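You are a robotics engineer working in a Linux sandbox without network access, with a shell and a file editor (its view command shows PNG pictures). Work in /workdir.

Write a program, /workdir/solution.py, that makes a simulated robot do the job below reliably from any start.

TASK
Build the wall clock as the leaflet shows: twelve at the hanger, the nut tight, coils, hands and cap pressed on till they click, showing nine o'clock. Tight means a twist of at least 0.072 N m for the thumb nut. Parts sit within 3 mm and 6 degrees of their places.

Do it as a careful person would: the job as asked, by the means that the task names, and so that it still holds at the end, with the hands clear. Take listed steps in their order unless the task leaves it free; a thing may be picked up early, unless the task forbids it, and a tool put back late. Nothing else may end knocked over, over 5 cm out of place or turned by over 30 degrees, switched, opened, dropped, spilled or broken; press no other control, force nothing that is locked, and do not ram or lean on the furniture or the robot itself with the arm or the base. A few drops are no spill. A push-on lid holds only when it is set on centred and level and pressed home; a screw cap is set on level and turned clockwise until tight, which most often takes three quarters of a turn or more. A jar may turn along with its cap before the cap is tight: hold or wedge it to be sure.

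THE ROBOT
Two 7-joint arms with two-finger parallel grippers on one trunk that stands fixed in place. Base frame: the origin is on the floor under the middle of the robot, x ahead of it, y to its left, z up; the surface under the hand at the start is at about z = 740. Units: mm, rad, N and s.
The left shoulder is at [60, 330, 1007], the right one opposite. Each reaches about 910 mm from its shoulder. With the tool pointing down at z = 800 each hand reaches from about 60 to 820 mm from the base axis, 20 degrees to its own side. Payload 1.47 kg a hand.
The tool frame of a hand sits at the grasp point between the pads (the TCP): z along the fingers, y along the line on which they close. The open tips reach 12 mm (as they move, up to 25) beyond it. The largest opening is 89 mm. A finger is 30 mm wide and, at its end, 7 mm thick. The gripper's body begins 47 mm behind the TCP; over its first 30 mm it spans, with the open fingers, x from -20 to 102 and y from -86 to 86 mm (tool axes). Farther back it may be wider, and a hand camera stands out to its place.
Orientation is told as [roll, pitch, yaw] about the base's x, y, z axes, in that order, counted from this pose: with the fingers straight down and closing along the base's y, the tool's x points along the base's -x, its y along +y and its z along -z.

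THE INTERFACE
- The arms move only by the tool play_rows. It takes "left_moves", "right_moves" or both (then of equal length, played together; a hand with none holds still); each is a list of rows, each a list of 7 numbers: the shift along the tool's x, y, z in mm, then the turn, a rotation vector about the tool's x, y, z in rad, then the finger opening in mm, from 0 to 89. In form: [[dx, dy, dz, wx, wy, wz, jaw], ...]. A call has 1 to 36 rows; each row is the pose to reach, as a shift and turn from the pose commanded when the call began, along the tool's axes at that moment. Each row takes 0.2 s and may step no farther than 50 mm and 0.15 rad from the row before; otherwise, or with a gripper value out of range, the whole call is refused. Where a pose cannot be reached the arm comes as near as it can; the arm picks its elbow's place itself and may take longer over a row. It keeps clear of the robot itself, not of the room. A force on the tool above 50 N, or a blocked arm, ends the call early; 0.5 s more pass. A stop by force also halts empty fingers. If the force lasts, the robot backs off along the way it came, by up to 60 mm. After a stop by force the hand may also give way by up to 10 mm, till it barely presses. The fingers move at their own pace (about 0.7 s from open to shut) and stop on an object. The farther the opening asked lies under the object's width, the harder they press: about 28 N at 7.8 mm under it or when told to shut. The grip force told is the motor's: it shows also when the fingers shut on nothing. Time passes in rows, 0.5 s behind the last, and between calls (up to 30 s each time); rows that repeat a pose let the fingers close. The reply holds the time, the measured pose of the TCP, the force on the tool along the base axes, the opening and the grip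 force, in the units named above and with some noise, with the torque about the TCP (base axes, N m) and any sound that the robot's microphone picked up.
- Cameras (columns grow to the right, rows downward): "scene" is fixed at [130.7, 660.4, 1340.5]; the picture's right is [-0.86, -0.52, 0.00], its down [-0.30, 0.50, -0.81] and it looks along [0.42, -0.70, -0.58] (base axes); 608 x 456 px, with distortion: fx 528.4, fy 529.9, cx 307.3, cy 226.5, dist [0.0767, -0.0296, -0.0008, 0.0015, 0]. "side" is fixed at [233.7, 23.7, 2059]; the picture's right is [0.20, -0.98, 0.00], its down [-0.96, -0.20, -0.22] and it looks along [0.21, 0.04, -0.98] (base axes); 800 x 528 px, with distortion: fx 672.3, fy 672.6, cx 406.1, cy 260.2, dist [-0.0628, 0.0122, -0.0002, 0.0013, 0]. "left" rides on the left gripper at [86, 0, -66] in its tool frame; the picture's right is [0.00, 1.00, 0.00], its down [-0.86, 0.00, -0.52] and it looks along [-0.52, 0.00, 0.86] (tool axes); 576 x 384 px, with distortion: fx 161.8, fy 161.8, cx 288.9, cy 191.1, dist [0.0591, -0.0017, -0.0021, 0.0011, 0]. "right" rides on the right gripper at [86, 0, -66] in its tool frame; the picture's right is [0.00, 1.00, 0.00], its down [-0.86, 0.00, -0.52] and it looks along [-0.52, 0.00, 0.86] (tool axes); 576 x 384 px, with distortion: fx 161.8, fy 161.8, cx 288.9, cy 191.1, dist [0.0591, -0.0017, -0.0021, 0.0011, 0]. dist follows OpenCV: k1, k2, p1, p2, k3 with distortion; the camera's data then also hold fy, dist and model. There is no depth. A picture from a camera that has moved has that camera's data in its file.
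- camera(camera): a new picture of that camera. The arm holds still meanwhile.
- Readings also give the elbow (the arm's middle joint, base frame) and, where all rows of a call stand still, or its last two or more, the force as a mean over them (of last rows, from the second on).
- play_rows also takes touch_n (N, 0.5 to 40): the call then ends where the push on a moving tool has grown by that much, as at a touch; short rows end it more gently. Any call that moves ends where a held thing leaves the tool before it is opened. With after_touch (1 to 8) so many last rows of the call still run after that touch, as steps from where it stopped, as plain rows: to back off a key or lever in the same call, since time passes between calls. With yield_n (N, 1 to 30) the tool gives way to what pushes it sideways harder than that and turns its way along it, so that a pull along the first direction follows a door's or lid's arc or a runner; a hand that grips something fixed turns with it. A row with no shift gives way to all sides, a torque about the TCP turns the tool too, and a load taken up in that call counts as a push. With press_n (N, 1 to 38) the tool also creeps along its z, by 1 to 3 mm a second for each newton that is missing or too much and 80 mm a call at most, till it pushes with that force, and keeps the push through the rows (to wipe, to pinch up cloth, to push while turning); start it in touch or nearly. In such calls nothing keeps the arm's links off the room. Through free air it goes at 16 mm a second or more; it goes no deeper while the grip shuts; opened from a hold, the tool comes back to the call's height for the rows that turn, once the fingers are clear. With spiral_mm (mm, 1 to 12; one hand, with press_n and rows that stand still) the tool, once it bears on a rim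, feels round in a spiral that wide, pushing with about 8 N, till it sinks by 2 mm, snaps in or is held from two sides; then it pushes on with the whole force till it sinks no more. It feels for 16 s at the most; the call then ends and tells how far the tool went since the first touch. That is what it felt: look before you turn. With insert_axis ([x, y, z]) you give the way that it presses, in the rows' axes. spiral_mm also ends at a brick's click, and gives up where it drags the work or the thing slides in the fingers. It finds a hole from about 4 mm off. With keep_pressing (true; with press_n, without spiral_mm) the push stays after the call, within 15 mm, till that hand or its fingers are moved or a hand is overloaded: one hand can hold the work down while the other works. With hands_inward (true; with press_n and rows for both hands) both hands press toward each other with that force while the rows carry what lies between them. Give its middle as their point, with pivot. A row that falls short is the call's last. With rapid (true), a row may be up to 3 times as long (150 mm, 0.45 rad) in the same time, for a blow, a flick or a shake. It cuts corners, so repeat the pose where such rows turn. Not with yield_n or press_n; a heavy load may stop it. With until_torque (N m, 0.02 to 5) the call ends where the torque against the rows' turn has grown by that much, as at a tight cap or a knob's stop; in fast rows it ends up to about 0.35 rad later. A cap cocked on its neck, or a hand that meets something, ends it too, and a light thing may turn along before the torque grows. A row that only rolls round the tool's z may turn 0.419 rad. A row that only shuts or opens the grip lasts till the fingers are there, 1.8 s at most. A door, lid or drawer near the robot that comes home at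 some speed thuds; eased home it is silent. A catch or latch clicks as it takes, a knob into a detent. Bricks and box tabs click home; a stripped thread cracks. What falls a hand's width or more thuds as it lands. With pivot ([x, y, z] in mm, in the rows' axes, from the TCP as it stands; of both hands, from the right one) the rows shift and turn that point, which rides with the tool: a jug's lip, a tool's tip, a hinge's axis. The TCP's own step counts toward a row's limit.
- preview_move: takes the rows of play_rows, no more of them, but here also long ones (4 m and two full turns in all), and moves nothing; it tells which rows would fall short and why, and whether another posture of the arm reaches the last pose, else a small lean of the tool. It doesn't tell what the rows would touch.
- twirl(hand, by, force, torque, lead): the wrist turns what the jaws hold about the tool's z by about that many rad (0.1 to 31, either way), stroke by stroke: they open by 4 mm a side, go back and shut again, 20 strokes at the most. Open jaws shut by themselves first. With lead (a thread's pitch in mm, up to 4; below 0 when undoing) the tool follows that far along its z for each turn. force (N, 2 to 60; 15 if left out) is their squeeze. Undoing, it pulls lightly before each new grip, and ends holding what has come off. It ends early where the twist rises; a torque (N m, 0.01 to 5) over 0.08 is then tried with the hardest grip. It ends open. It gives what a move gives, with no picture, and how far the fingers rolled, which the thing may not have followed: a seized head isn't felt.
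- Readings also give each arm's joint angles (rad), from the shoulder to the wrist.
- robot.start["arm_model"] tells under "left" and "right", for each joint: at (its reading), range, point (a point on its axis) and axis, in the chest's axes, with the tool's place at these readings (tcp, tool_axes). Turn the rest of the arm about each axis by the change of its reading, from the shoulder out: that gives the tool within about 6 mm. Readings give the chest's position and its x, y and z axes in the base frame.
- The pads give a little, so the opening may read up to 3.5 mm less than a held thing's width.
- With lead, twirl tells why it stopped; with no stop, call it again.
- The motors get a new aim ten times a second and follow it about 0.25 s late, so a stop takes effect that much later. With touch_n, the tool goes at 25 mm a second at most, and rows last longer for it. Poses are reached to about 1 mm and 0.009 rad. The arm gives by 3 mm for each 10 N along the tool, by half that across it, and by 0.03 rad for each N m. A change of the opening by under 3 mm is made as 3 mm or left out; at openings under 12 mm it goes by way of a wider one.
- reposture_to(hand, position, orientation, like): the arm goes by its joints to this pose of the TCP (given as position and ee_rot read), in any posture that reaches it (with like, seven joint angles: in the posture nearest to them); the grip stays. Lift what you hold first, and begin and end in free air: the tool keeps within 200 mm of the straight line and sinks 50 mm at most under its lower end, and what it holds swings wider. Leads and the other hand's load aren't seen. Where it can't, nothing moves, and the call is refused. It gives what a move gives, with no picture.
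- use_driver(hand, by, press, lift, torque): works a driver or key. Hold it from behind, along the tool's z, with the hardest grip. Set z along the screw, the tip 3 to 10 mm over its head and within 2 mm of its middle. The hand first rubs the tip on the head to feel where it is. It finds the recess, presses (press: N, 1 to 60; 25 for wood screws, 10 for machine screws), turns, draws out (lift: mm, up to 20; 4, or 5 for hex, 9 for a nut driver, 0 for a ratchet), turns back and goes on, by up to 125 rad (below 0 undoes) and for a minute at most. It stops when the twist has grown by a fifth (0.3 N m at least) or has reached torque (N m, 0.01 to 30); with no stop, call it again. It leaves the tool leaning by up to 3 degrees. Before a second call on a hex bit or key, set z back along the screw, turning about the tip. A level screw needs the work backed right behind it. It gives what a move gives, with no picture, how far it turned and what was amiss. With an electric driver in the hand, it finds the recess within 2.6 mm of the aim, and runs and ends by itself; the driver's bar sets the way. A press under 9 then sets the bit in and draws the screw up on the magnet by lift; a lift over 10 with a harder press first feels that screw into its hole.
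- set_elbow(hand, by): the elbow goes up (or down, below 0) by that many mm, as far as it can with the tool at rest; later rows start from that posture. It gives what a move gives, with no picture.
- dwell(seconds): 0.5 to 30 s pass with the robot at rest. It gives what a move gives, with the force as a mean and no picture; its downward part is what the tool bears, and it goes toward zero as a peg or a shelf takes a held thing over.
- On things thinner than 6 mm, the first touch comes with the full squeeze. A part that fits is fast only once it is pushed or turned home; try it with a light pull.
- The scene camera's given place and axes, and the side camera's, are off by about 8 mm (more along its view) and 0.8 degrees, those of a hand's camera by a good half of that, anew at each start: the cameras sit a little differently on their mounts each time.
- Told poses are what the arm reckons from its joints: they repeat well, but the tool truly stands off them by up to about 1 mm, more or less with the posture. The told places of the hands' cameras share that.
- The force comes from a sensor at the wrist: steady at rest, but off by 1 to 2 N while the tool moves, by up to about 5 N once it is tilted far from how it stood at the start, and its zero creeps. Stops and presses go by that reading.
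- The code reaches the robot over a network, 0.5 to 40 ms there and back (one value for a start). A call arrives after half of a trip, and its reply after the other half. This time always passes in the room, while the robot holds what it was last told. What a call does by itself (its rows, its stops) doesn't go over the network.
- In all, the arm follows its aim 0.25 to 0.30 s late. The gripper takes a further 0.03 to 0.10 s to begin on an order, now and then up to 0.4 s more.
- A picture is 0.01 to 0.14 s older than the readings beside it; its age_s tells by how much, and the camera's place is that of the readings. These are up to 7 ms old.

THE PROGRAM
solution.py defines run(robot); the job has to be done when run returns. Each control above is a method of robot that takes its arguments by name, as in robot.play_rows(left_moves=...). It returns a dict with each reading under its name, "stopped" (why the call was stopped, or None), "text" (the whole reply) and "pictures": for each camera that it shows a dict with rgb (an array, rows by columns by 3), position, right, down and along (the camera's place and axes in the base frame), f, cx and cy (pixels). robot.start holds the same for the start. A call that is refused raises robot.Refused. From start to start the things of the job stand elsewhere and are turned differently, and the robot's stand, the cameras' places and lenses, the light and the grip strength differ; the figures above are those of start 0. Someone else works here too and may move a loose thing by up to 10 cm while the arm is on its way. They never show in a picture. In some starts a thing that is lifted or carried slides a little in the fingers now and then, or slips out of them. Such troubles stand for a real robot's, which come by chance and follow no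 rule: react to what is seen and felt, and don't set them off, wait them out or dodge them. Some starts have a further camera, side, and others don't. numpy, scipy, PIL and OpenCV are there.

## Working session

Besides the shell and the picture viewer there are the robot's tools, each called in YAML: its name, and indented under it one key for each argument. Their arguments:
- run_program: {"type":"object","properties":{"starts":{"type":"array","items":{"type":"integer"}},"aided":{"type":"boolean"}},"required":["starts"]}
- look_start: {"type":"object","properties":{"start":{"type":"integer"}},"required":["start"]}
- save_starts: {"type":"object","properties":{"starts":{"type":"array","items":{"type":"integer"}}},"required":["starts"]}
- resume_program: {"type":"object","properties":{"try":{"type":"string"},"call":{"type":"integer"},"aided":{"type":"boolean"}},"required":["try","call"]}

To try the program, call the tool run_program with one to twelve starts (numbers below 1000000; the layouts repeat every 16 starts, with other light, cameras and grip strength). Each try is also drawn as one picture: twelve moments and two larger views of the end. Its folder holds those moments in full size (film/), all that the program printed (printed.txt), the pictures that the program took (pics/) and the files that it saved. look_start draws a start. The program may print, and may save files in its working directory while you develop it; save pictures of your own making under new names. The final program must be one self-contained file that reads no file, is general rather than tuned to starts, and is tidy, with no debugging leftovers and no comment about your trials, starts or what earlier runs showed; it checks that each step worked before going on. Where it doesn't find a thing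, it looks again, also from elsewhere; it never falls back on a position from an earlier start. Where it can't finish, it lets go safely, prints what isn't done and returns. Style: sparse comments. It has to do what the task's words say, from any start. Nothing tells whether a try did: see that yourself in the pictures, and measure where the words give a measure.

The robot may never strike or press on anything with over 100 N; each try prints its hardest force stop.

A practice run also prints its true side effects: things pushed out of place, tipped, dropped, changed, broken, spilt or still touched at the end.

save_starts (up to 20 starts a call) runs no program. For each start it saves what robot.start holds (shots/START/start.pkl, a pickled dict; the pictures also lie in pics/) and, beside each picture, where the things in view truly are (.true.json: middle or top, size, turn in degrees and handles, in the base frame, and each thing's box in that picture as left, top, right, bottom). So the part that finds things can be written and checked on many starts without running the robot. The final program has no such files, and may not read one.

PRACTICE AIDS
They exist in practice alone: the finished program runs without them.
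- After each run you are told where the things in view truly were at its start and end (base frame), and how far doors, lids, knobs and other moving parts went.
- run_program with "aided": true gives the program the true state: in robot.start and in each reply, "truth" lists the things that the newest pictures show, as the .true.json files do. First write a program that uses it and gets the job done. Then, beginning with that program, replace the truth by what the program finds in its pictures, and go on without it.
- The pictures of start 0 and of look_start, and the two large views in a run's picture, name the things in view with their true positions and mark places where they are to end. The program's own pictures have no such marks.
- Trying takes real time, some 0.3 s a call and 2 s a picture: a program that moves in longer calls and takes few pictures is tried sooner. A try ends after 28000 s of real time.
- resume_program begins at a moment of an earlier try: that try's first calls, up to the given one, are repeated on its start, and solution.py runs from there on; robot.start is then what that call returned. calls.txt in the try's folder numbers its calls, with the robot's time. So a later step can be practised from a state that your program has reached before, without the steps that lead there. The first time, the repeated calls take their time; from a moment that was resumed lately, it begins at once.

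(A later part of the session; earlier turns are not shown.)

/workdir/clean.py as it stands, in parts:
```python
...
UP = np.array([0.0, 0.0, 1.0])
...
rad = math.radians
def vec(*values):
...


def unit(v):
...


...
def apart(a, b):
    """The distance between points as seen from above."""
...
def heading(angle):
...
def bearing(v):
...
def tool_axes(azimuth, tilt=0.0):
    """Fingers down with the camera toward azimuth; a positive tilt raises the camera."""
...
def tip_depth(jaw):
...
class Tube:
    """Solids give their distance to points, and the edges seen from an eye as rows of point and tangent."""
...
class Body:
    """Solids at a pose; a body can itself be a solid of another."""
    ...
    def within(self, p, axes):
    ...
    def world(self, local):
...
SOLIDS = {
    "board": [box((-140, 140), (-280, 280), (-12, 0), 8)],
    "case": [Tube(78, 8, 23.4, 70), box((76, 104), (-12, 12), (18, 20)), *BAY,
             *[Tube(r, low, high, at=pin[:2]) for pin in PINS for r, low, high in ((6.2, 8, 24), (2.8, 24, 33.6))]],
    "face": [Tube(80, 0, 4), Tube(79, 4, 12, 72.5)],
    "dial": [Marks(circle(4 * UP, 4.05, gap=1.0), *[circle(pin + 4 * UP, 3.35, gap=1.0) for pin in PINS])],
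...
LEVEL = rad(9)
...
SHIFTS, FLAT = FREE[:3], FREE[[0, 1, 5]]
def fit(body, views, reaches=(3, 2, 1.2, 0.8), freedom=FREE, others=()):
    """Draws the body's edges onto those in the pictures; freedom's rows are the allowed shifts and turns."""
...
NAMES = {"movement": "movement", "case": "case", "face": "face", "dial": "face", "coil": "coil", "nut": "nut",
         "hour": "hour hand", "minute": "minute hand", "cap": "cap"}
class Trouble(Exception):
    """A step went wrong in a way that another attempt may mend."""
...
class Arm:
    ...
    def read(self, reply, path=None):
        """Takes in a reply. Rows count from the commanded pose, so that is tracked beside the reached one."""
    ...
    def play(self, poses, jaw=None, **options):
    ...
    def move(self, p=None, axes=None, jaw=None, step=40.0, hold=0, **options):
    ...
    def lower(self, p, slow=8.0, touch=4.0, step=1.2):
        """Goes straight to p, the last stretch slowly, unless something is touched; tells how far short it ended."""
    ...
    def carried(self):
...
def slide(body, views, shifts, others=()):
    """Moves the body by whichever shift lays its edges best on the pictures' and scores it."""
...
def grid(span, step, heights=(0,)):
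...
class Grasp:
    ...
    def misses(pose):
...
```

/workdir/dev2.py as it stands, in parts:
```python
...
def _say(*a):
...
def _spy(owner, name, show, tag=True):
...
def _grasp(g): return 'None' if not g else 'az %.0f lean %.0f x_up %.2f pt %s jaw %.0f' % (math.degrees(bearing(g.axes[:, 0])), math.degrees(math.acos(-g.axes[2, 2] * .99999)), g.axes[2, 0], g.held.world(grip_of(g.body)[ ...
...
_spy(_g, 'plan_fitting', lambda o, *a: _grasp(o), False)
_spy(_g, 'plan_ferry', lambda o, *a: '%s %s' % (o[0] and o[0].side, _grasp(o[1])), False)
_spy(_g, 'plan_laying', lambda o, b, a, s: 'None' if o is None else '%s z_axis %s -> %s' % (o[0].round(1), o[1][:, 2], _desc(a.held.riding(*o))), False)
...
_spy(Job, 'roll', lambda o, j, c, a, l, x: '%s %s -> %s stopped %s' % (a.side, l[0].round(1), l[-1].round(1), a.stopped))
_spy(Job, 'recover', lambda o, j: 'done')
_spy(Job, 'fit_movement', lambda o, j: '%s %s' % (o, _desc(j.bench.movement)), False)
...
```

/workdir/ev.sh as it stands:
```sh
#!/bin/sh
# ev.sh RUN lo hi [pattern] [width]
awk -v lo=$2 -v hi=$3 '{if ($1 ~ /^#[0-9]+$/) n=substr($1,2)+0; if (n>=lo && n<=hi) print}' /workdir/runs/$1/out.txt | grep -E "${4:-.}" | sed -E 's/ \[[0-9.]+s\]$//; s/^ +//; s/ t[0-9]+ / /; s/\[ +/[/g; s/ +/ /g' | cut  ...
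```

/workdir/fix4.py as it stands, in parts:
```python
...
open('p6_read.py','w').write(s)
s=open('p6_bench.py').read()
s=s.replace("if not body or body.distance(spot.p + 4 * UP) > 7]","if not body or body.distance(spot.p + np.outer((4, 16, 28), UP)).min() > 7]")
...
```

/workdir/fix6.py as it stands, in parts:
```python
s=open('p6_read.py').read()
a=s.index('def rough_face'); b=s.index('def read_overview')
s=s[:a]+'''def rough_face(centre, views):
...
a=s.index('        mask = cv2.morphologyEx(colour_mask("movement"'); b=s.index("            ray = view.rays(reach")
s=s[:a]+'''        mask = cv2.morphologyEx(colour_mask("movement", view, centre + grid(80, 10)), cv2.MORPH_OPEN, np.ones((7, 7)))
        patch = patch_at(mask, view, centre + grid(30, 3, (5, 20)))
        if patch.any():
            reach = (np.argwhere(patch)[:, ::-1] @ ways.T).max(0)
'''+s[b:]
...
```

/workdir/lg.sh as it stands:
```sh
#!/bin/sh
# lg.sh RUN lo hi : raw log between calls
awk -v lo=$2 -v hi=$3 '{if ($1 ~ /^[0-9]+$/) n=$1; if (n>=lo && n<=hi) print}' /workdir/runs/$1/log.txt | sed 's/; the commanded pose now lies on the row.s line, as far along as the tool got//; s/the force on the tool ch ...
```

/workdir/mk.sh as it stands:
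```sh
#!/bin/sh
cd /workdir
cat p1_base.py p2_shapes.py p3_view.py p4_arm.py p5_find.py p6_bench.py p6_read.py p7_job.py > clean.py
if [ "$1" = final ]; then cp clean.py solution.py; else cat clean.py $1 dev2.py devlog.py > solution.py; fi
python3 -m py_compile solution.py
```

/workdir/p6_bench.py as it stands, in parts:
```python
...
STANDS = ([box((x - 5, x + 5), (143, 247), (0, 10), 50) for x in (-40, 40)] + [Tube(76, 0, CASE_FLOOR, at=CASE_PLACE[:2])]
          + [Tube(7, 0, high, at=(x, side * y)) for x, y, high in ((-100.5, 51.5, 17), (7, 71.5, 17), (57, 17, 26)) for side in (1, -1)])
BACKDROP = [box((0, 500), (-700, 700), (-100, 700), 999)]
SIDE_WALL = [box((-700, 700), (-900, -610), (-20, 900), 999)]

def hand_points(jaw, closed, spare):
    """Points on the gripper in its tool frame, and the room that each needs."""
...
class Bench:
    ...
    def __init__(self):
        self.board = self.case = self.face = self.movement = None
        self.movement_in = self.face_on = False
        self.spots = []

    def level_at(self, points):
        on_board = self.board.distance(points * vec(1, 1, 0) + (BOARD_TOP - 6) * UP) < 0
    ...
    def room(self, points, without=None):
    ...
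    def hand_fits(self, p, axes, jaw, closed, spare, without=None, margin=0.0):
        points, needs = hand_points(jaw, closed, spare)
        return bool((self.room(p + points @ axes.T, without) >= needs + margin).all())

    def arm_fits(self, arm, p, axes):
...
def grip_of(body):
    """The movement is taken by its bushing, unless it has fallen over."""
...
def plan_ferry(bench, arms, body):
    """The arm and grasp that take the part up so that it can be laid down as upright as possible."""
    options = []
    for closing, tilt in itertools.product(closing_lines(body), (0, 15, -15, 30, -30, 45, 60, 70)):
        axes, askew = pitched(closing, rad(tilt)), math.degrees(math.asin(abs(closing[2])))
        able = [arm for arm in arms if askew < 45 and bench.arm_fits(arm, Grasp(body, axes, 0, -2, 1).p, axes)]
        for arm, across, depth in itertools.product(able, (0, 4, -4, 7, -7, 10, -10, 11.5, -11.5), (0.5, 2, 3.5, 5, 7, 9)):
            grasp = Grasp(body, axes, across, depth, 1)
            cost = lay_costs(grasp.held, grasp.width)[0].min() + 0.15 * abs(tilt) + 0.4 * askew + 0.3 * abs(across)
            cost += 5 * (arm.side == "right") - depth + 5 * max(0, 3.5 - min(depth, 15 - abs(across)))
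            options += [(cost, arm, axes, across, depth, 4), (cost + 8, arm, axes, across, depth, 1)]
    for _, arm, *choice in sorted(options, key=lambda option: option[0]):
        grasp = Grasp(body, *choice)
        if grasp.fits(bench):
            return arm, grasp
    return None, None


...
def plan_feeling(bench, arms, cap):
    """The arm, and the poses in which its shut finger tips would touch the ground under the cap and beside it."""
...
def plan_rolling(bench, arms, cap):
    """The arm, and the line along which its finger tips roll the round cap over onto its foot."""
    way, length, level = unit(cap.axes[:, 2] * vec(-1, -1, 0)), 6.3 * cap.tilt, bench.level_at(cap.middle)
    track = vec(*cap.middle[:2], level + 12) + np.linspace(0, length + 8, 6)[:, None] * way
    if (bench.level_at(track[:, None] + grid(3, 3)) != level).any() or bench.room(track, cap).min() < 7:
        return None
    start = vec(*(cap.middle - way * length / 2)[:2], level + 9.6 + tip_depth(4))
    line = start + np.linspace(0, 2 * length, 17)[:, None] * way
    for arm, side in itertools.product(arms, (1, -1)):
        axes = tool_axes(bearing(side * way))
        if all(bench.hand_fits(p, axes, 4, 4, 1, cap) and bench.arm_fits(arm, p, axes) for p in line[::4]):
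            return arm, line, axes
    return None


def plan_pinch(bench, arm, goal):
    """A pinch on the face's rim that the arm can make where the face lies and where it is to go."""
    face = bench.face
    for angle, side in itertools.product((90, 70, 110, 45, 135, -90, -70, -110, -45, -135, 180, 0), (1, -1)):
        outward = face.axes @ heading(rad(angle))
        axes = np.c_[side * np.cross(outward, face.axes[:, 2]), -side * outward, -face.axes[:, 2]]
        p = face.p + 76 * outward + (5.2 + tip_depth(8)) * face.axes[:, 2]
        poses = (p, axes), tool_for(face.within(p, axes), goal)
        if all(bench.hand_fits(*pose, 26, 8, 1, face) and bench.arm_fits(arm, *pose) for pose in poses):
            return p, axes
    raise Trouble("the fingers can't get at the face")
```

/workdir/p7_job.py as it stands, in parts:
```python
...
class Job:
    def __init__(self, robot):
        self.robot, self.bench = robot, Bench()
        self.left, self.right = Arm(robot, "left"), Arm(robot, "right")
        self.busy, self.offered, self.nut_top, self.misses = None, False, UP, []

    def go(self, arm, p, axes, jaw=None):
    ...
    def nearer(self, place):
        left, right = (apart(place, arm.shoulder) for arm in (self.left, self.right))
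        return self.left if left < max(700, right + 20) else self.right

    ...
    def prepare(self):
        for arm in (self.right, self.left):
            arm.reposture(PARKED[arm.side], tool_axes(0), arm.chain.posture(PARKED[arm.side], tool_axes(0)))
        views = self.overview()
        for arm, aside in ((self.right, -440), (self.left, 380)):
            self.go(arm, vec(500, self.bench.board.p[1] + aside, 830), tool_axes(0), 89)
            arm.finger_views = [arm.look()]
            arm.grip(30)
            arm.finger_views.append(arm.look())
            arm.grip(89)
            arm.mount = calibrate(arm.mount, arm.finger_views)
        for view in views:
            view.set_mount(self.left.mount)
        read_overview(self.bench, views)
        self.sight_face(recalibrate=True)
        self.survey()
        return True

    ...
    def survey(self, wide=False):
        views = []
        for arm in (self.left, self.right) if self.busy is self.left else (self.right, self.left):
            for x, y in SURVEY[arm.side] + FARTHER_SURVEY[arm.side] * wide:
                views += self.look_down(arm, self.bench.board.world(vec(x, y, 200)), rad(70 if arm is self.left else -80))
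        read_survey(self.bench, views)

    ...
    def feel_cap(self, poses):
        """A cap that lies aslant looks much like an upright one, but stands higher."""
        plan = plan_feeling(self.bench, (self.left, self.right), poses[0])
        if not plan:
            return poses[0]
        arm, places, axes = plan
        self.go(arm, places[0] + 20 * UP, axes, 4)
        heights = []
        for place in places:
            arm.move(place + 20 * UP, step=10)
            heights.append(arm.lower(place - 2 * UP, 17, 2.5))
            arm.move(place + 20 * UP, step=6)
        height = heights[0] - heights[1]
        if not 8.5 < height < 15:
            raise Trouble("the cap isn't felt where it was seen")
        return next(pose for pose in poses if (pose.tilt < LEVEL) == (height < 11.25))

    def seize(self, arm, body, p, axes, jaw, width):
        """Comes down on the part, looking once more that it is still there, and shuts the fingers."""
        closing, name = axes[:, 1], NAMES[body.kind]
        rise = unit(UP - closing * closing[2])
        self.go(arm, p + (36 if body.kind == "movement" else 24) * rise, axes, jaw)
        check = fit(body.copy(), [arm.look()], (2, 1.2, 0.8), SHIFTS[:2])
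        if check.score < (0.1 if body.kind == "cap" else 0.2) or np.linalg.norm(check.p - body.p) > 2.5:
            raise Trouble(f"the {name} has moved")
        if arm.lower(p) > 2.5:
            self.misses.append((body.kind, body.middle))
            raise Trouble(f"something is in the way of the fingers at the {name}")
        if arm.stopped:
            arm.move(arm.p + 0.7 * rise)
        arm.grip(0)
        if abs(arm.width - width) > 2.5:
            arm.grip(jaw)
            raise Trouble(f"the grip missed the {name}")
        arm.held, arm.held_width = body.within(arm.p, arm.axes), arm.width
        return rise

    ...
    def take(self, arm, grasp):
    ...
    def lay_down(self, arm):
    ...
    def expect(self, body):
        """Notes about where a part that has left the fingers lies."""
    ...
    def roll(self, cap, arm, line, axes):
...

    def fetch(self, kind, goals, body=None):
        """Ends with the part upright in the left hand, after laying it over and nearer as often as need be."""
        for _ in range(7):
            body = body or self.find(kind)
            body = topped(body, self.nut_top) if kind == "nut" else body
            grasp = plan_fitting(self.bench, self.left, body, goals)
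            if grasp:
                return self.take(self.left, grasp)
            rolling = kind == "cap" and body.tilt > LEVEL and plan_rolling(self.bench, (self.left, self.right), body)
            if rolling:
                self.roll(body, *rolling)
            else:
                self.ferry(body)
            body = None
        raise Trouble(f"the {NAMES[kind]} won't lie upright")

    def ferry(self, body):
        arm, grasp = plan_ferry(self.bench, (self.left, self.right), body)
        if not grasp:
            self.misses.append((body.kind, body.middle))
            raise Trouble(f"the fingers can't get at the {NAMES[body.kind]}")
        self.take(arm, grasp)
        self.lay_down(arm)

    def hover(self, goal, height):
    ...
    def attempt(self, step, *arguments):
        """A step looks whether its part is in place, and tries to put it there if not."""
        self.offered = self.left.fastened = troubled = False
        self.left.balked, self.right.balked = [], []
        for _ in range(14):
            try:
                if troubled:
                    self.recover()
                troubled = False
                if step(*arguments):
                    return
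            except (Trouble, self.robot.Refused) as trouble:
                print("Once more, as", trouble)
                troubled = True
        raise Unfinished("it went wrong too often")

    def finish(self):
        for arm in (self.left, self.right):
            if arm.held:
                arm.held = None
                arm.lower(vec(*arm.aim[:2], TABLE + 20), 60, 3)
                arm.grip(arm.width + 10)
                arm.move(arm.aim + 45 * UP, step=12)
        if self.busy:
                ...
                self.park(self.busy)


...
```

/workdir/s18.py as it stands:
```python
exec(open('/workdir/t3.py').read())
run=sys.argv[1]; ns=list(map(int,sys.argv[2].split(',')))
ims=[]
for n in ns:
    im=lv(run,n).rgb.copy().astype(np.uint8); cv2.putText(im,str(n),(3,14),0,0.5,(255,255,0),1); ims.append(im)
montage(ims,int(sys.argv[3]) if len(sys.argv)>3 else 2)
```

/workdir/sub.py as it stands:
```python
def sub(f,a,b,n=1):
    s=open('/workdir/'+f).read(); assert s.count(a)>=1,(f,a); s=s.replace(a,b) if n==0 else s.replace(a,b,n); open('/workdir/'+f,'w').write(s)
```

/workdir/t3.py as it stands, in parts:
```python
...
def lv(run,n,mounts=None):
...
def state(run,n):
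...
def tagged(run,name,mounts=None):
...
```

View /workdir/v/a.png

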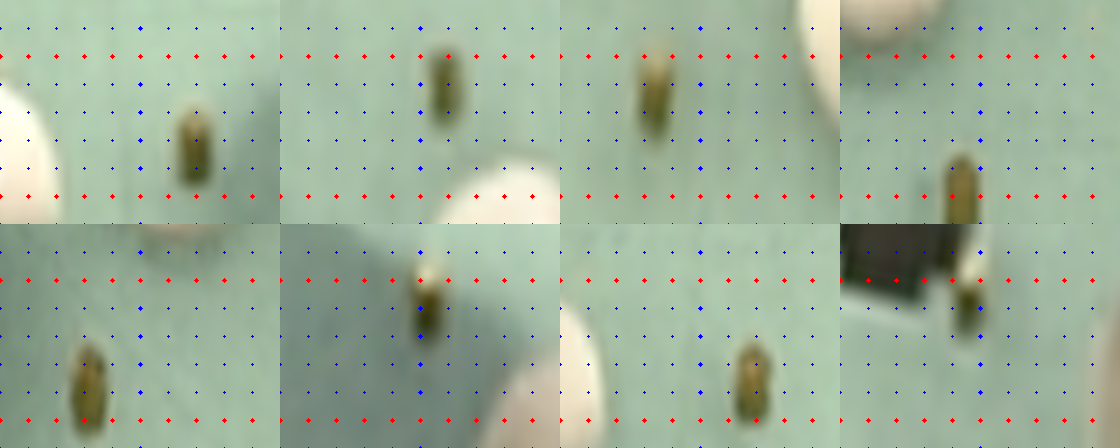

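```bash
cd /workdir && cat > s32.py <<'E'
exec(open('/workdir/t3.py').read())
for run in ['023_start12','023_start8','023_start9','023_start10','023_start11','023_start13','020_start5']:
    g=tagged(run,'examine')
    for key,ks in g.items():
        if key[1]!='nut' and not (run=='023_start12' and key[2] in(505,)): continue
        b,m=state(run,ks[-1]); vs=[lv(run,k,m) for k in ks]
        c=b.board.world(vec(-104,-249,0))
        peg=Body('pin',c,solids=[Tube(1.1,0,4.5)])
        fit(slide(peg,vs,grid(5,0.5)),vs,(1,0.8),SHIFTS[:2])
        print(run,key,len(vs),peg.within(b.board.p,b.board.axes).p,round(peg.score,2))
E
python3 s32.py
```

```text
023_start12 ('examine', 'nut', 313) 4 [-104.78 -246.19    0.  ] 0.34
023_start12 ('examine', 'nut', 333) 4 [-103.86 -245.7     0.  ] 0.34
023_start12 ('examine', 'cap', 505) 7 [-103.85 -245.79    0.  ] 0.43
023_start8 ('examine', 'nut', 305) 4 [-105.91 -244.26    0.  ] 0.43
023_start9 ('examine', 'nut', 333) 4 [-101.86 -245.83    0.  ] 0.48
023_start10 ('examine', 'nut', 282) 4 [-106.85 -244.68    0.  ] 0.43
023_start11 ('examine', 'nut', 384) 4 [-106.24 -245.62    0.  ] 0.44
023_start11 ('examine', 'nut', 404) 4 [-105.12 -245.06    0.  ] 0.33
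023_start13 ('examine', 'nut', 339) 4 [-104.99 -244.45    0.  ] 0.42
020_start5 ('examine', 'nut', 322) 4 [-105.32 -243.34    0.  ] 0.38
```

```bash
cd /workdir && python3 - <<'E'
from sub import sub
sub('p6_bench.py','''for side in (1, -1)])
BACKDROP''','''for side in (1, -1)]
          + [Tube(3, 0, 5, at=(-105, -245))])
BACKDROP''')
sub('p6_bench.py','''        self.spots = []

''','''        self.spots, self.snags = [], []

''')
sub('p6_bench.py','''        points, needs = hand_points(jaw, closed, spare)
        return''','''        if any(np.linalg.norm(p - place) < 5 and abs(axes[:, 1] @ closing) > 0.8 for place, closing in self.snags):
            return False
        points, needs = hand_points(jaw, closed, spare)
        return''')
sub('p7_job.py','''            self.misses.append((body.kind, body.middle))
            raise Trouble(f"something is in''','''            self.bench.snags.append((p, closing))
            raise Trouble(f"something is in''')
sub('p7_job.py','self.left.balked, self.right.balked = [], []','self.left.balked, self.right.balked, self.bench.snags = [], [], []')
E
grep -n "stopped" runs/023_start11/log.txt | grep -v "changed by as much" | cut -c1-420; ./ev.sh 023_start9 385 440 '' 200
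```

```text
488:359 play_rows left=(6, [0.0, 0.0, 0.0, 0.0, 0.0, 0.0, 0.0]) press_n=22.0 insert_axis=[-0.18, 0.29, 0.94] -> 836.3 [607.3, -10.2, 806.2] [-0.012, 0.005, 1.574] [0.4, -0.4, 0.1] [0.04, 0.0, -0.01] 20.8 27.7 ['stops so far: 1, the hardest at 50 N', 'stopped in row 5 (left hand): the force on the tool passed its limit at 50 N (the readings are from after the stop); the commanded pose is now the measured one']
505:372 play_rows left=(4, [0.28, -0.56, -40.0, 0.0, 0.0, 0.0, 2.0]) -> 859.2 [607.6, -18.4, 842.6] [-0.01, 0.003, 1.576] [0.1, -0.1, -0.7] [0.02, 0.0, -0.02] 2.0 0.0 ['stops so far: 1, the hardest at 50 N', 'stopped in row 3 (left hand): the held thing left the tool; the commanded pose is now the measured one']
589:431 twirl hand=left by=12.0 force=20.0 torque=0.1 lead=0.8 -> 1146.0 [608.9, 42.3, 806.2] [0.005, -0.003, 0.723] [0.1, 0.2, -0.7] [-0.03, 0.0, -0.02] 32.0 0.0 ['stops so far: 1, the hardest at 50 N', 'fingers rolled: 1.484', 'strokes: 3', 'stopped: the twist at the wrist rose to the torque asked for']
662:485 play_rows left=(23, [-67.67, 70.47, -48.69, 0.0, 0.0, -2.77, 0.0]) -> 1278.6 [561.5, -88.9, 835.2] [-0.002, 0.0, 0.726] [-0.3, -0.2, -1.0] [0.02, -0.08, -0.02] 0.0 22.5 ['stops so far: 1, the hardest at 50 N', 'stopped in row 5 (left hand): the held thing left the tool; the commanded pose is now the measured one']
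753:548 play_rows right=(13, [-40.74, -105.62, -6.43, 0.0, -0.0, -0.09, 0.0]) -> 1428.3 [561.6, -98.1, 804.3] [0.0, 0.0, -2.711] [0.0, -0.4, -0.2] [0.08, 0.01, -0.04] 0.0 22.7 ['stops so far: 1, the hardest at 50 N', 'stopped in row 13 (right hand): the held thing left the tool; the commanded pose is now the measured one']
848:   >>> roll left [ 474.8 -186.5  774.1] -> [ 456.6 -217.9  774.1] stopped None [0.0s]
#393 survey cap(332,-86,740|0.7) cap(563,256,752|2.8) minute(616,-153,752|1.4) hour(639,0,752|0.7)
#404 locate hour p[639.4 -2. 752. ] yaw 69.5 tilt 0 sc 0.69 | err [0.8 0.7 0.5] T0 dyaw -0.5
#404 examine hour at [640. -1. 752.] -> hour p[639.4 -2. 752. ] yaw 69.5 tilt 0 sc 0.69 | err [0.8 0.7 0.5] T0 dyaw -0.5
#404 plan_fitting None
#404 plan_ferry None None
Once more, as the fingers can't get at the hour hand
#405 recover done
#411 confirm face 0.43
#411 sight_post shaft p[557.5 91.8 760. ] yaw 0.0 tilt 0 sc 0.00 clock face p[557.5 91.8 776. ] yaw 0.1 tilt 0 sc 0.43 | err [0.5 0.8 0.4] T0 dyaw -0.9
#419 locate hour p[639.5 -1.9 752. ] yaw 69.5 tilt 0 sc 0.67 | err [0.9 0.8 0.5] T0 dyaw -0.5
#419 examine hour at [640. -0. 752.] -> hour p[639.5 -1.9 752. ] yaw 69.5 tilt 0 sc 0.67 | err [0.9 0.8 0.5] T0 dyaw -0.5
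#419 plan_fitting az 70 lean 0 x_up 0.00 pt [0. 0. 23.5] jaw 26
#422 fit1 hour shift [0.1 0. 0. ] tool [0.1 0.1 0. ] sc 0.57
#424 seize left width 14.5
#427 refcheck face [0.3 0. 0. ] 0.40
#427 fit1 hour shift [-0. -0.1 0.1] tool [-0.1 -0. -0.1] sc 0.50
#427 held_as_seen expected [558.1 91.8 816. ] seen hour p[558.1 91.8 816.5] yaw 85.5 tilt 0 sc 0.00 | err [0. 0.3 -1. ] T7 dyaw 0.5
#428 hover [557.5 92.2 815.4]
#429 lower short 2.40 foot [557.3 91.5 789.9] F [0.5 0.1 0.7]
#429 ease_in off [-0.3 -0.3 0.9]
#432 press 22.0 fastened True foot [557.1 91.3 786.9] F [2. -1.7 2.1]
```

```bash
cd /workdir && ./lg.sh 023_start11 350 384 260 | sed "s/'stops so far: 1, the hardest at 50 N'//"
```

```text
350 left=(25, [33.01, 30.32, -15.86, -0.4, 0.31, -1.79, 33.0]) -> 821.3 [467.4, 4.5, 792.0] [0.0, -0.004, 2.358] [0.2, 0.1, -0.3] [-0.01, 0.02, -0.01] 33.2 0.1 []
351 camera left ('seize', 'coil', 349)
   >>>   fit1 coil shift [-0.2  0.5  0. ] tool [-0.5 -0.3  0. ] sc 0.46
352 left=(11, [-0.01, 0.04, 24.01, 0.0, 0.0, 0.0, 33.0]) touch_n=4.0 -> 824.2 [467.1, 4.1, 767.8] [0.0, -0.004, 2.358] [0.1, 0.1, -0.4] [-0.03, 0.0, -0.01] 33.2 0.0 []
353 left=(3, [0.0, 0.0, 0.0, 0.0, 0.0, 0.0, 0.0]) -> 825.6 [466.9, 3.9, 768.6] [0.0, -0.004, 2.358] [0.2, 0.1, -0.6] [-0.03, 0.02, -0.01] 21.6 27.8 []
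   >>> seize left width 21.6 [0.1s]
354 left=(3, [-0.02, 0.0, -20.0, 0.0, 0.0, 0.0, 0.0]) -> 826.8 [467.4, 4.4, 788.4] [0.0, -0.004, 2.358] [0.2, 0.2, -0.8] [-0.03, 0.02, -0.01] 21.6 28.1 []
355 left=(16, [110.61, -89.14, -34.39, 0.0, -0.0, 0.78, 0.0]) -> 830.6 [608.5, -11.1, 822.3] [-0.002, -0.004, 1.572] [0.2, 0.2, -0.6] [-0.04, 0.03, -0.01] 21.6 28.1 []
356 camera left ('hover', 'coil', 354)
   >>>   refcheck face [0.1 0.3 0. ] 0.35
   >>>   fit1 coil shift [-0.1 -0.   0.3] tool [-0.   0.1 -0.3] sc 0.44
   >>> held_as_seen expected [608.6 -19.4 793.7] seen coil p[608.6 -19.4 794.8] yaw -90.0 tilt 0 sc 0.00 | err [0.6 0.6 1. ] T0 [0.0s]
357 left=(1, [-0.06, 0.06, 1.12, 0.0, -0.0, -0.0, 0.0]) -> 831.5 [608.2, -11.2, 821.2] [-0.002, -0.004, 1.572] [0.2, 0.3, -0.4] [-0.05, 0.03, -0.01] 21.6 27.8 []
   >>> hover [608.4 -10.7 807.5] [0.2s]
358 left=(14, [-0.02, -0.0, 15.12, 0.0, 0.0, 0.0, 0.0]) touch_n=3.0 -> 835.0 [608.8, -11.0, 810.1] [-0.002, -0.004, 1.572] [0.1, 0.4, -0.1] [-0.01, 0.03, -0.01] 21.6 28.0 ["stopped in row 14 (left hand): TOUCH"]
   >>> lower short 4.11 foot [608.9 -19.3 782.6] F [ 0.1  0.4 -0.1] [0.0s]
   >>> ease_in off [ 0.4 -0.3  2.6] [0.0s]
359 left=(6, [0.0, 0.0, 0.0, 0.0, 0.0, 0.0, 0.0]) press_n=22.0 insert_axis=[-0.18, 0.29, 0.94] -> 836.3 [607.3, -10.2, 806.2] [-0.012, 0.005, 1.574] [0.4, -0.4, 0.1] [0.04, 0.0, -0.01] 20.8 27.7 [, 'stopped in row 5 (left 
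360 left=(6, [0.0, 0.0, 0.0, 0.0, 0.0, 0.0, 0.0]) press_n=9.0 insert_axis=[-0.18, 0.29, 0.94] -> 838.1 [607.3, -10.3, 806.0] [-0.014, 0.005, 1.576] [-0.7, 1.1, 10.2] [0.15, 0.2, -0.01] 20.8 27.9 []
361 left=(6, [0.0, 0.0, 0.0, 0.0, 0.0, 0.0, 0.0]) press_n=2.0 insert_axis=[-0.18, 0.29, 0.94] -> 839.9 [607.5, -10.3, 806.1] [-0.01, 0.003, 1.576] [-0.1, -0.1, 1.7] [0.05, 0.05, 0.01] 20.8 27.8 []
   >>> press 22.0 fastened False foot [607.8 -18.8 778.7] F [-0.1 -0.1  1.7] [0.0s]
362 left=(6, [0.0, 0.0, 0.0, 0.0, 0.0, 0.0, 0.0]) press_n=28.0 insert_axis=[-0.18, 0.3, 0.94] -> 841.6 [607.2, -10.1, 806.0] [-0.025, 0.012, 1.578] [-1.5, 0.6, 32.7] [0.61, 0.3, 0.12] 20.8 28.3 []
363 left=(6, [0.0, 0.0, 0.0, 0.0, 0.0, 0.0, 0.0]) press_n=9.0 insert_axis=[-0.18, 0.3, 0.94] -> 843.4 [607.4, -10.2, 806.0] [-0.016, 0.005, 1.576] [-0.1, -0.1, 9.8] [0.07, 0.18, 0.04] 20.8 27.8 []
364 left=(6, [0.0, 0.0, 0.0, 0.0, 0.0, 0.0, 0.0]) press_n=2.0 insert_axis=[-0.18, 0.3, 0.94] -> 845.2 [607.6, -10.3, 806.1] [-0.011, 0.003, 1.576] [-0.1, 0.0, 2.0] [0.0, 0.05, 0.01] 20.8 27.5 []
   >>> press 28.0 fastened False foot [607.9 -18.8 778.7] F [-0.1  0.   2. ] [0.0s]
365 left=(3, [0.0, 0.0, 0.0, 0.0, 0.0, 0.0, 26.8]) -> 846.6 [607.4, -10.1, 805.9] [-0.009, 0.003, 1.576] [-0.1, 0.2, 2.1] [0.0, 0.07, 0.0] 26.8 0.3 []
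366 left=(4, [0.13, -0.49, -45.0, 0.0, 0.0, 0.0, 26.8]) -> 847.9 [607.2, -10.2, 849.8] [-0.011, 0.003, 1.576] [0.0, 0.1, -0.7] [-0.03, 0.0, -0.02] 26.8 0.0 []
367 left=(6, [8.73, -0.92, 9.71, 0.0, 0.0, 0.0, 2.0]) -> 849.7 [608.7, -18.8, 840.5] [-0.011, 0.003, 1.576] [0.1, 0.1, -0.6] [-0.02, 0.01, -0.01] 1.6 0.1 []
368 left=(12, [0.01, 0.31, 20.9, 0.0, 0.0, 0.0, 2.0]) touch_n=4.0 -> 852.9 [608.9, -19.2, 822.9] [-0.011, 0.003, 1.576] [-0.1, 0.1, 0.5] [0.01, 0.02, 0.0] 1.6 0.0 [, "stopped in row 12 (left hand): TOUCH"]
   >>> lower short 3.12 foot None F [-0.1  0.1  0.5] [0.0s]
369 left=(6, [0.0, 0.0, 0.0, 0.0, 0.0, 0.0, 2.0]) press_n=30.0 insert_axis=[-0.19, 0.3, 0.94] -> 854.7 [607.3, -18.7, 820.9] [-0.042, 0.023, 1.574] [0.0, -0.2, 25.1] [-0.05, 0.11, -0.01] 0.0 22.3 ['heard: snap', ]
370 left=(6, [0.0, 0.0, 0.0, 0.0, 0.0, 0.0, 2.0]) press_n=9.0 insert_axis=[-0.19, 0.3, 0.94] -> 856.4 [607.6, -18.7, 821.3] [-0.025, 0.012, 1.576] [1.0, -1.9, 7.8] [-0.05, 0.05, -0.01] 0.0 21.9 []
371 left=(6, [0.0, 0.0, 0.0, 0.0, 0.0, 0.0, 2.0]) press_n=2.0 insert_axis=[-0.19, 0.3, 0.94] -> 858.2 [607.8, -18.8, 821.4] [-0.014, 0.007, 1.575] [-0.1, -0.8, 2.1] [-0.02, -0.03, 0.0] 0.0 21.6 []
   >>> press 30.0 fastened True foot None F [-0.1 -0.8  2.1] [0.0s]
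372 left=(4, [0.28, -0.56, -40.0, 0.0, 0.0, 0.0, 2.0]) -> 859.2 [607.6, -18.4, 842.6] [-0.01, 0.003, 1.576] [0.1, -0.1, -0.7] [0.02, 0.0, -0.02] 2.0 0.0 [, 'stopped in row 3 (left hand): the held thing left the tool; the c
   >>> push_home fastened True [0.0s]
373 left=(17, [12.98, -35.2, 12.53, 0.29, -0.36, 1.34, 89.0]) -> 863.2 [643.1, -31.3, 830.4] [-0.002, -0.437, 0.222] [0.0, 0.1, -0.5] [-0.02, -0.04, -0.01] 88.8 0.1 []
374 camera left ('sight_post', '', 372)
375 left=(28, [53.75, 14.99, -30.58, -0.83, 0.08, -2.48, 89.0]) -> 869.4 [579.6, -29.8, 835.4] [0.002, -0.208, 2.833] [0.0, 0.2, -0.5] [-0.02, 0.01, -0.01] 88.8 0.2 []
376 camera left ('sight_post', '', 372)
377 left=(21, [31.62, 7.46, -1.65, -0.58, -0.16, -1.74, 89.0]) -> 874.2 [607.5, -46.6, 830.5] [0.0, -0.435, -1.614] [-0.1, 0.1, -0.4] [-0.04, -0.03, 0.0] 88.8 0.0 []
378 camera left ('sight_post', '', 372)
   >>> confirm face 0.32 [0.0s]
   >>> sight_post pin p[608.2 -18.3 776. ] yaw 0.0 tilt 0 sc 0.00 clock face p[608.2  41.7 776. ] yaw -0.1 tilt 0 sc 0.32 | err [1.2 0.7 0.4] T0 dyaw -0.1 [0.4s]
   >>> on_post coil p[607.9 -18.9 781.5] yaw 1.1 tilt 0 sc 0.44 | err [-0.1  1.1  1.7] T0 off [-0.2 -0.6  1.5] [0.0s]
379 left=(7, [48.52, -0.47, -38.04, -0.03, -0.0, -0.07, 89.0]) -> 876.6 [609.5, 13.6, 845.2] [0.0, -0.435, -1.532] [-0.1, -0.1, -0.6] [-0.03, -0.01, -0.01] 88.8 0.0 []
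380 camera left ('sight_post', '', 378)
381 left=(23, [38.5, -24.54, -17.75, 0.88, -0.0, 1.9, 89.0]) -> 881.8 [583.0, 55.0, 844.6] [-0.002, -0.436, 2.661] [-0.1, 0.0, -0.6] [0.02, 0.02, -0.02] 88.8 0.1 []
382 camera left ('sight_post', '', 378)
383 left=(23, [38.53, -24.48, -17.92, 0.89, 0.0, 1.9, 89.0]) -> 887.0 [632.0, 56.7, 844.9] [0.004, -0.435, 0.567] [0.0, -0.1, -0.5] [0.03, -0.03, -0.01] 88.8 0.1 []
384 camera left ('sight_post', '', 378)
   >>> confirm face 0.34 [0.0s]
   >>> sight_post shaft p[608.2  41.7 760. ] yaw 0.0 tilt 0 sc 0.00 clock face p[608.2  41.7 776. ] yaw -0.2 tilt 0 sc 0.34 | err [1.2 0.7 0.4] T0 dyaw -0.2 [0.4s]
```

```bash
cd /workdir && cat s22.py | head -30; python3 - <<'E'
exec(open('/workdir/t3.py').read())
for n in (404,419):
    b,m=state('023_start9',n)
    print(n,[(s.p.round(),min(s.unlike,key=s.unlike.get),round(min(s.unlike.values()),1)) for s in b.spots])
print(SOLIDS['spot'][0].__dict__)
E
python3 s18.py 023_start9 398,400,402,404
```

```text
exec(open('/workdir/t3.py').read())
exec(open('devlog.py').read().split('class _Log')[0])
class R: start={'arm_model':_ARM_MODEL,'chest axes':np.eye(3),'chest position':[0,0,1007]}
class A:
    def __init__(s,side): s.side=side; s.chain=Chain(R.start,side); s.shoulder=s.chain.points[0]; s.jaw=89; s.balked=[]; s.p=vec(500,0,900)
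L,Rr=A('left'),A('right')
if __name__=='__main__':
  for run,n,pin in (('019_start0',248,2),('019_start2',326,3)):
    b,m=state(run,n); clock=b.face
    print(run,[s.p.round() for s in b.spots])
    seat=clock.world(PINS[pin]+4*UP)
    for across in (0,4,7.5,-7.5,10):
      row=[]
      for az in range(-180,180,15):
        g=Grasp(Body('coil',seat),tool_axes(rad(az)),across,1.0,1)
        pts,needs=hand_points(27,21,0); W=g.p+pts@g.axes.T
        room=b.room(W)-needs; k=room.argmin()
        row.append('%5.1f%s'%(room[k],' ' if b.arm_fits(L,g.p,g.axes) else '*'))
      print(across,''.join(row))
404 [(array([333., -86., 740.]), 'cap', np.float64(0.7)), (array([563., 257., 752.]), 'cap', np.float64(2.8)), (array([ 616., -154.,  752.]), 'minute', np.float64(1.4)), (array([615.,  19., 752.]), 'cap', np.float64(1.6)), (array([640.,  -0., 752.]), 'hour', np.float64(0.7))]
419 [(array([333., -86., 740.]), 'cap', np.float64(0.7)), (array([563., 257., 752.]), 'cap', np.float64(2.8)), (array([ 616., -154.,  752.]), 'minute', np.float64(1.4)), (array([640.,   0., 752.]), 'hour', np.float64(0.8))]
{'radius': 11, 'low': 0, 'high': 17, 'hole': 0.0, 'at': array([0., 0., 0.]), 'rims': array([[-10.39,   3.62,   0.  ,  -0.33,  -0.94,   0.  ],
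       [-10.78,   2.17,   0.  ,  -0.2 ,  -0.98,   0.  ],
       [-10.98,   0.68,   0.  ,  -0.06,  -1.  ,   0.  ],
       [-10.97,  -0.82,   0.  ,   0.07,  -1.  ,   0.  ],
       [-10.76,  -2.31,   0.  ,   0.21,  -0.98,   0.  ],
       [-10.34,  -3.75,   0.  ,   0.34,  -0.94,   0.  ],
       [ -9.73,  -5.12,   0.  ,   0.47,  -0.88,   0.  ],
       [ -8.95,  -6.4 ,   0.  ,   0.58,  -0.81,   0.  ],
       [ -7.99,  -7.56,   0.  ,   0.69,  -0.73,   0.  ],
       [ -6.89,  -8.58,   0.  ,   0.78,  -0.63,   0.  ],
       [ -5.66,  -9.43,   0.  ,   0.86,  -0.51,   0.  ],
       [ -4.32, -10.12,   0.  ,   0.92,  -0.39,   0.  ],
       [ -2.9 , -10.61,   0.  ,   0.96,  -0.26,   0.  ],
       [ -1.43, -10.91,   0.  ,   0.99,  -0.13,   0.  ],
       [  0.07, -11.  ,   0.  ,   1.  ,   0.01,  -0.  ],
       [  1.57, -10.89,   0.  ,   0.99,   0.14,  -0.  ],
       [  3.03, -10.57,   0.  ,   0.96,   0.28,  -0.  ],
       [  4.45, -10.06,   0.  ,   0.91,   0.4 ,  -0.  ],
       [  5.77,  -9.36,   0.  ,   0.85,   0.52,  -0.  ],
       [  7.  ,  -8.49,   0.  ,   0.77,   0.64,  -0.  ],
       [  8.09,  -7.46,   0.  ,   0.68,   0.74,  -0.  ],
       [  9.03,  -6.29,   0.  ,   0.57,   0.82,  -0.  ],
       [  9.8 ,  -5.  ,   0.  ,   0.45,   0.89,  -0.  ],
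       [ 10.39,  -3.62,   0.  ,   0.33,   0.94,  -0.  ],
       [ 10.78,  -2.17,   0.  ,   0.2 ,   0.98,  -0.  ],
       [ 10.98,  -0.68,   0.  ,   0.06,   1.  ,  -0.  ],
       [ 10.97,   0.82,   0.  ,  -0.07,   1.  ,   0.  ],
       [ 10.76,   2.31,   0.  ,  -0.21,   0.98,   0.  ],
       [ 10.34,   3.75,   0.  ,  -0.34,   0.94,   0.  ],
       [  9.73,   5.12,   0.  ,  -0.47,   0.88,   0.  ],
       [  8.95,   6.4 ,   0.  ,  -0.58,   0.81,   0.  ],
       [  7.99,   7.56,   0.  ,  -0.69,   0.73,   0.  ],
       [  6.89,   8.58,   0.  ,  -0.78,   0.63,   0.  ],
       [  5.66,   9.43,   0.  ,  -0.86,   0.51,   0.  ],
       [  4.32,  10.12,   0.  ,  -0.92,   0.39,   0.  ],
       [  2.9 ,  10.61,   0.  ,  -0.96,   0.26,   0.  ],
       [  1.43,  10.91,   0.  ,  -0.99,   0.13,   0.  ],
       [ -0.07,  11.  ,   0.  ,  -1.  ,  -0.01,   0.  ],
       [ -1.57,  10.89,   0.  ,  -0.99,  -0.14,   0.  ],
       [ -3.03,  10.57,   0.  ,  -0.96,  -0.28,   0.  ],
       [ -4.45,  10.06,   0.  ,  -0.91,  -0.4 ,   0.  ],
       [ -5.77,   9.36,   0.  ,  -0.85,  -0.52,   0.  ],
       [ -7.  ,   8.49,   0.  ,  -0.77,  -0.64,   0.  ],
       [ -8.09,   7.46,   0.  ,  -0.68,  -0.74,   0.  ],
       [ -9.03,   6.29,   0.  ,  -0.57,  -0.82,   0.  ],
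       [ -9.8 ,   5.  ,   0.  ,  -0.45,  -0.89,   0.  ],
       [-10.39,   3.62,  17.  ,  -0.33,  -0.94,   0.  ],
       [-10.78,   2.17,  17.  ,  -0.2 ,  -0.98,   0.  ],
       [-10.98,   0.68,  17.  ,  -0.06,  -1.  ,   0.  ],
       [-10.97,  -0.82,  17.  ,   0.07,  -1.  ,   0.  ],
       [-10.76,  -2.31,  17.  ,   0.21,  -0.98,   0.  ],
       [-10.34,  -3.75,  17.  ,   0.34,  -0.94,   0.  ],
       [ -9.73,  -5.12,  17.  ,   0.47,  -0.88,   0.  ],
       [ -8.95,  -6.4 ,  17.  ,   0.58,  -0.81,   0.  ],
       [ -7.99,  -7.56,  17.  ,   0.69,  -0.73,   0.  ],
       [ -6.89,  -8.58,  17.  ,   0.78,  -0.63,   0.  ],
       [ -5.66,  -9.43,  17.  ,   0.86,  -0.51,   0.  ],
       [ -4.32, -10.12,  17.  ,   0.92,  -0.39,   0.  ],
       [ -2.9 , -10.61,  17.  ,   0.96,  -0.26,   0.  ],
       [ -1.43, -10.91,  17.  ,   0.99,  -0.13,   0.  ],
       [  0.07, -11.  ,  17.  ,   1.  ,   0.01,  -0.  ],
       [  1.57, -10.89,  17.  ,   0.99,   0.14,  -0.  ],
       [  3.03, -10.57,  17.  ,   0.96,   0.28,  -0.  ],
       [  4.45, -10.06,  17.  ,   0.91,   0.4 ,  -0.  ],
       [  5.77,  -9.36,  17.  ,   0.85,   0.52,  -0.  ],
       [  7.  ,  -8.49,  17.  ,   0.77,   0.64,  -0.  ],
       [  8.09,  -7.46,  17.  ,   0.68,   0.74,  -0.  ],
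       [  9.03,  -6.29,  17.  ,   0.57,   0.82,  -0.  ],
       [  9.8 ,  -5.  ,  17.  ,   0.45,   0.89,  -0.  ],
       [ 10.39,  -3.62,  17.  ,   0.33,   0.94,  -0.  ],
       [ 10.78,  -2.17,  17.  ,   0.2 ,   0.98,  -0.  ],
       [ 10.98,  -0.68,  17.  ,   0.06,   1.  ,  -0.  ],
       [ 10.97,   0.82,  17.  ,  -0.07,   1.  ,   0.  ],
       [ 10.76,   2.31,  17.  ,  -0.21,   0.98,   0.  ],
       [ 10.34,   3.75,  17.  ,  -0.34,   0.94,   0.  ],
       [  9.73,   5.12,  17.  ,  -0.47,   0.88,   0.  ],
       [  8.95,   6.4 ,  17.  ,  -0.58,   0.81,   0.  ],
       [  7.99,   7.56,  17.  ,  -0.69,   0.73,   0.  ],
       [  6.89,   8.58,  17.  ,  -0.78,   0.63,   0.  ],
       [  5.66,   9.43,  17.  ,  -0.86,   0.51,   0.  ],
       [  4.32,  10.12,  17.  ,  -0.92,   0.39,   0.  ],
       [  2.9 ,  10.61,  17.  ,  -0.96,   0.26,   0.  ],
       [  1.43,  10.91,  17.  ,  -0.99,   0.13,   0.  ],
       [ -0.07,  11.  ,  17.  ,  -1.  ,  -0.01,   0.  ],
       [ -1.57,  10.89,  17.  ,  -0.99,  -0.14,   0.  ],
       [ -3.03,  10.57,  17.  ,  -0.96,  -0.28,   0.  ],
       [ -4.45,  10.06,  17.  ,  -0.91,  -0.4 ,   0.  ],
       [ -5.77,   9.36,  17.  ,  -0.85,  -0.52,   0.  ],
       [ -7.  ,   8.49,  17.  ,  -0.77,  -0.64,   0.  ],
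       [ -8.09,   7.46,  17.  ,  -0.68,  -0.74,   0.  ],
       [ -9.03,   6.29,  17.  ,  -0.57,  -0.82,   0.  ],
       [ -9.8 ,   5.  ,  17.  ,  -0.45,  -0.89,   0.  ]])}Traceback (most recent call last):
  File "/workdir/s18.py", line 5, in <module>
    im=lv(run,n).rgb.copy().astype(np.uint8); cv2.putText(im,str(n),(3,14),0,0.5,(255,255,0),1); ims.append(im)
       ~~^^^^^^^
  File "<string>", line 7, in lv
FileNotFoundError: [Errno 2] No such file or directory: 'runs/023_start9/c402.pkl'
```

View /workdir/v/a.png

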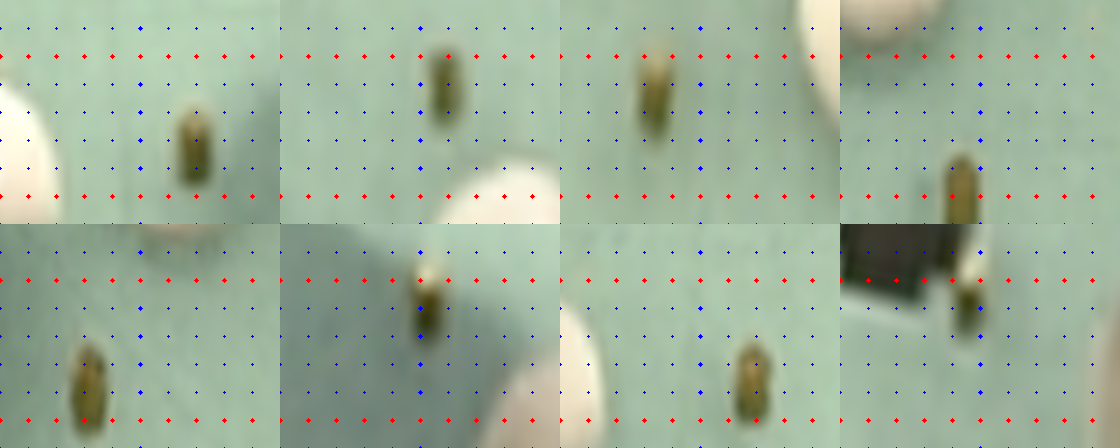

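```bash
cd /workdir && python3 - <<'E'
from sub import sub
sub('p6_bench.py','''def plan_pinch(''','''def plan_dragging(bench, arms, body):
    """The arm, and the line along which its shut finger tips draw a hemmed-in part into the open."""
    level, point = bench.level_at(body.middle), body.world(grip_of(body)[1])
    cells = vec(*point[:2], level + 5) + grid(75, 3)
    blocked = cells[(bench.room(cells, body) < 3) | (bench.level_at(cells) != level)]
    tracks = [point + np.linspace(0, 40, 14)[:, None] * heading(rad(angle)) for angle in range(0, 360, 15)]
    tracks.sort(key=lambda track: -apart(track[:, None], blocked).min(1, initial=30).sum())
    bench.spots = [spot for spot in bench.spots if apart(spot.p, point) > 40]
    for track, across, arm, turn in itertools.product(tracks[:6], (0, 6, 11), arms, (0, 180, 90, -90)):
        way = unit(track[-1] - track[0])
        line = track + across * way / (1 + turn % 180 / 90) + (4 + tip_depth(4)) * UP
        axes = tool_axes(bearing(way) + rad(turn))
        if all(bench.hand_fits(p, axes, 4, 4, 1, body) and bench.arm_fits(arm, p, axes) for p in line[::4]):
            return arm, line, axes
    return None


def plan_pinch(''')
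sub('p7_job.py','''            rolling = kind == "cap" and body.tilt > LEVEL and plan_rolling(self.bench, (self.left, self.right), body)
            if rolling:
                self.roll(body, *rolling)
            else:
                self.ferry(body)
            body = None
''','''            self.shift(body)
            body = None
''')
sub('p7_job.py','''    def ferry(self, body):
        arm, grasp = plan_ferry(self.bench, (self.left, self.right), body)
        if not grasp:
            self.misses.append((body.kind, body.middle))
            raise Trouble(f"the fingers can't get at the {NAMES[body.kind]}")
        self.take(arm, grasp)
        self.lay_down(arm)
''','''    def shift(self, body):
        for plan, act in ((plan_rolling, self.roll), (plan_ferry, self.ferry), (plan_dragging, self.drag)):
            way = plan(self.bench, self.arms, body)
            if way:
                return act(body, *way)
        self.misses.append((body.kind, body.middle))
        raise Trouble(f"the fingers can't get at the {NAMES[body.kind]}")
''')
sub('p7_job.py','''    def fetch(self''','''    def ferry(self, body, arm, grasp):
        self.take(arm, grasp)
        self.lay_down(arm)

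    def drag(self, body, arm, line, axes):
        self.go(arm, line[0] + 25 * UP, axes, 4)
        arm.lower(line[0] - 5 * UP, 20, 2.5)
        arm.play([(vec(*p[:2], arm.p[2]), axes) for p in line], press_n=4.0)
        arm.move(arm.aim + 40 * UP, step=10)
        self.expect(Body(body.kind, body.p + line[-1] - line[0], body.axes))

    def fetch(self''')
sub('p7_job.py','''self.left, self.right = Arm(robot, "left"), Arm(robot, "right")''','''self.arms = self.left, self.right = Arm(robot, "left"), Arm(robot, "right")''')
s=open('p7_job.py').read()
s=s.replace('for arm in (self.left, self.right))','for arm in self.arms)').replace('plan_feeling(self.bench, (self.left, self.right), poses[0])','plan_feeling(self.bench, self.arms, poses[0])').replace('for arm in (self.left, self.right) if self.busy is self.left else (self.right, self.left):','for arm in self.arms if self.busy is self.left else self.arms[::-1]:').replace('for arm in (self.left, self.right):','for arm in self.arms:').replace('for arm in (self.right, self.left):','for arm in self.arms[::-1]:')
open('p7_job.py','w').write(s)
sub('p6_bench.py','''            return arm, grasp
    return None, None''','''            return arm, grasp
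    return None''')
sub('p6_bench.py','''    way, length, level = unit(cap.axes''','''    if cap.kind != "cap" or cap.tilt < LEVEL:
        return None
    way, length, level = unit(cap.axes''')
sub('dev2.py',"lambda o, *a: '%s %s' % (o[0] and o[0].side, _grasp(o[1]))","lambda o, *a: '%s %s' % (o and o[0].side, _grasp(o and o[1]))")
sub('dev2.py',"_spy(Job, 'recover'","_spy(Job, 'drag', lambda o, j, c, a, l, x: '%s %s -> %s' % (a.side, l[0].round(1), l[-1].round(1)))\n_spy(Job, 'recover'")
E
grep -n "self.left, self.right" p7_job.py
cat > x2.py <<'E'


import random as _random
_DROP = {'dial': 0.35, 'movement': 0.35, 'coil': 0.15, 'nut': 0.4, 'hour': 0.45, 'minute': 0.45, 'cap': 0.35}
_follow0, _travel0, _st = Arm.follow, Arm.travel, {'in': False, 'n': {}}
def _travel(self, *a, **k):
    _st['in'] = True
    try: return _travel0(self, *a, **k)
    finally: _st['in'] = False
def _follow(self, poses, jaw=None, **o):
    if 'rng' not in _st: _st['rng'] = _random.Random(int(self.robot.start['left_position'][0] * 1000))
    rng = _st['rng']
    if _st['in'] and self.held and len(poses) > 6 and not o and _st['n'].get(self.held.kind, 0) < 2 and rng.random() < _DROP[self.held.kind]:
        _st['in'] = False
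        _st['n'][self.held.kind] = _st['n'].get(self.held.kind, 0) + 1
        k = int(len(poses) * (0.25 + 0.6 * rng.random()))
        _follow0(self, poses[:k + 1], jaw)
        _say('TESTDROP', self.held.kind, self.carried.p.round())
        self.robot.play_rows(**{self.side + '_moves': [[0, 0, 0, 0, 0, 0, self.width + 8]] * 3})
        self.play([(self.aim, self.aim_axes)] * 3, 0)
        poses = poses[k + 1:] or [poses[-1]]
    return _follow0(self, poses, jaw, **o)
Arm.travel, Arm.follow = _travel, _follow
E
./mk.sh x2.py
```

```text
17:        self.arms = self.left, self.right = Arm(robot, "left"), Arm(robot, "right")
```

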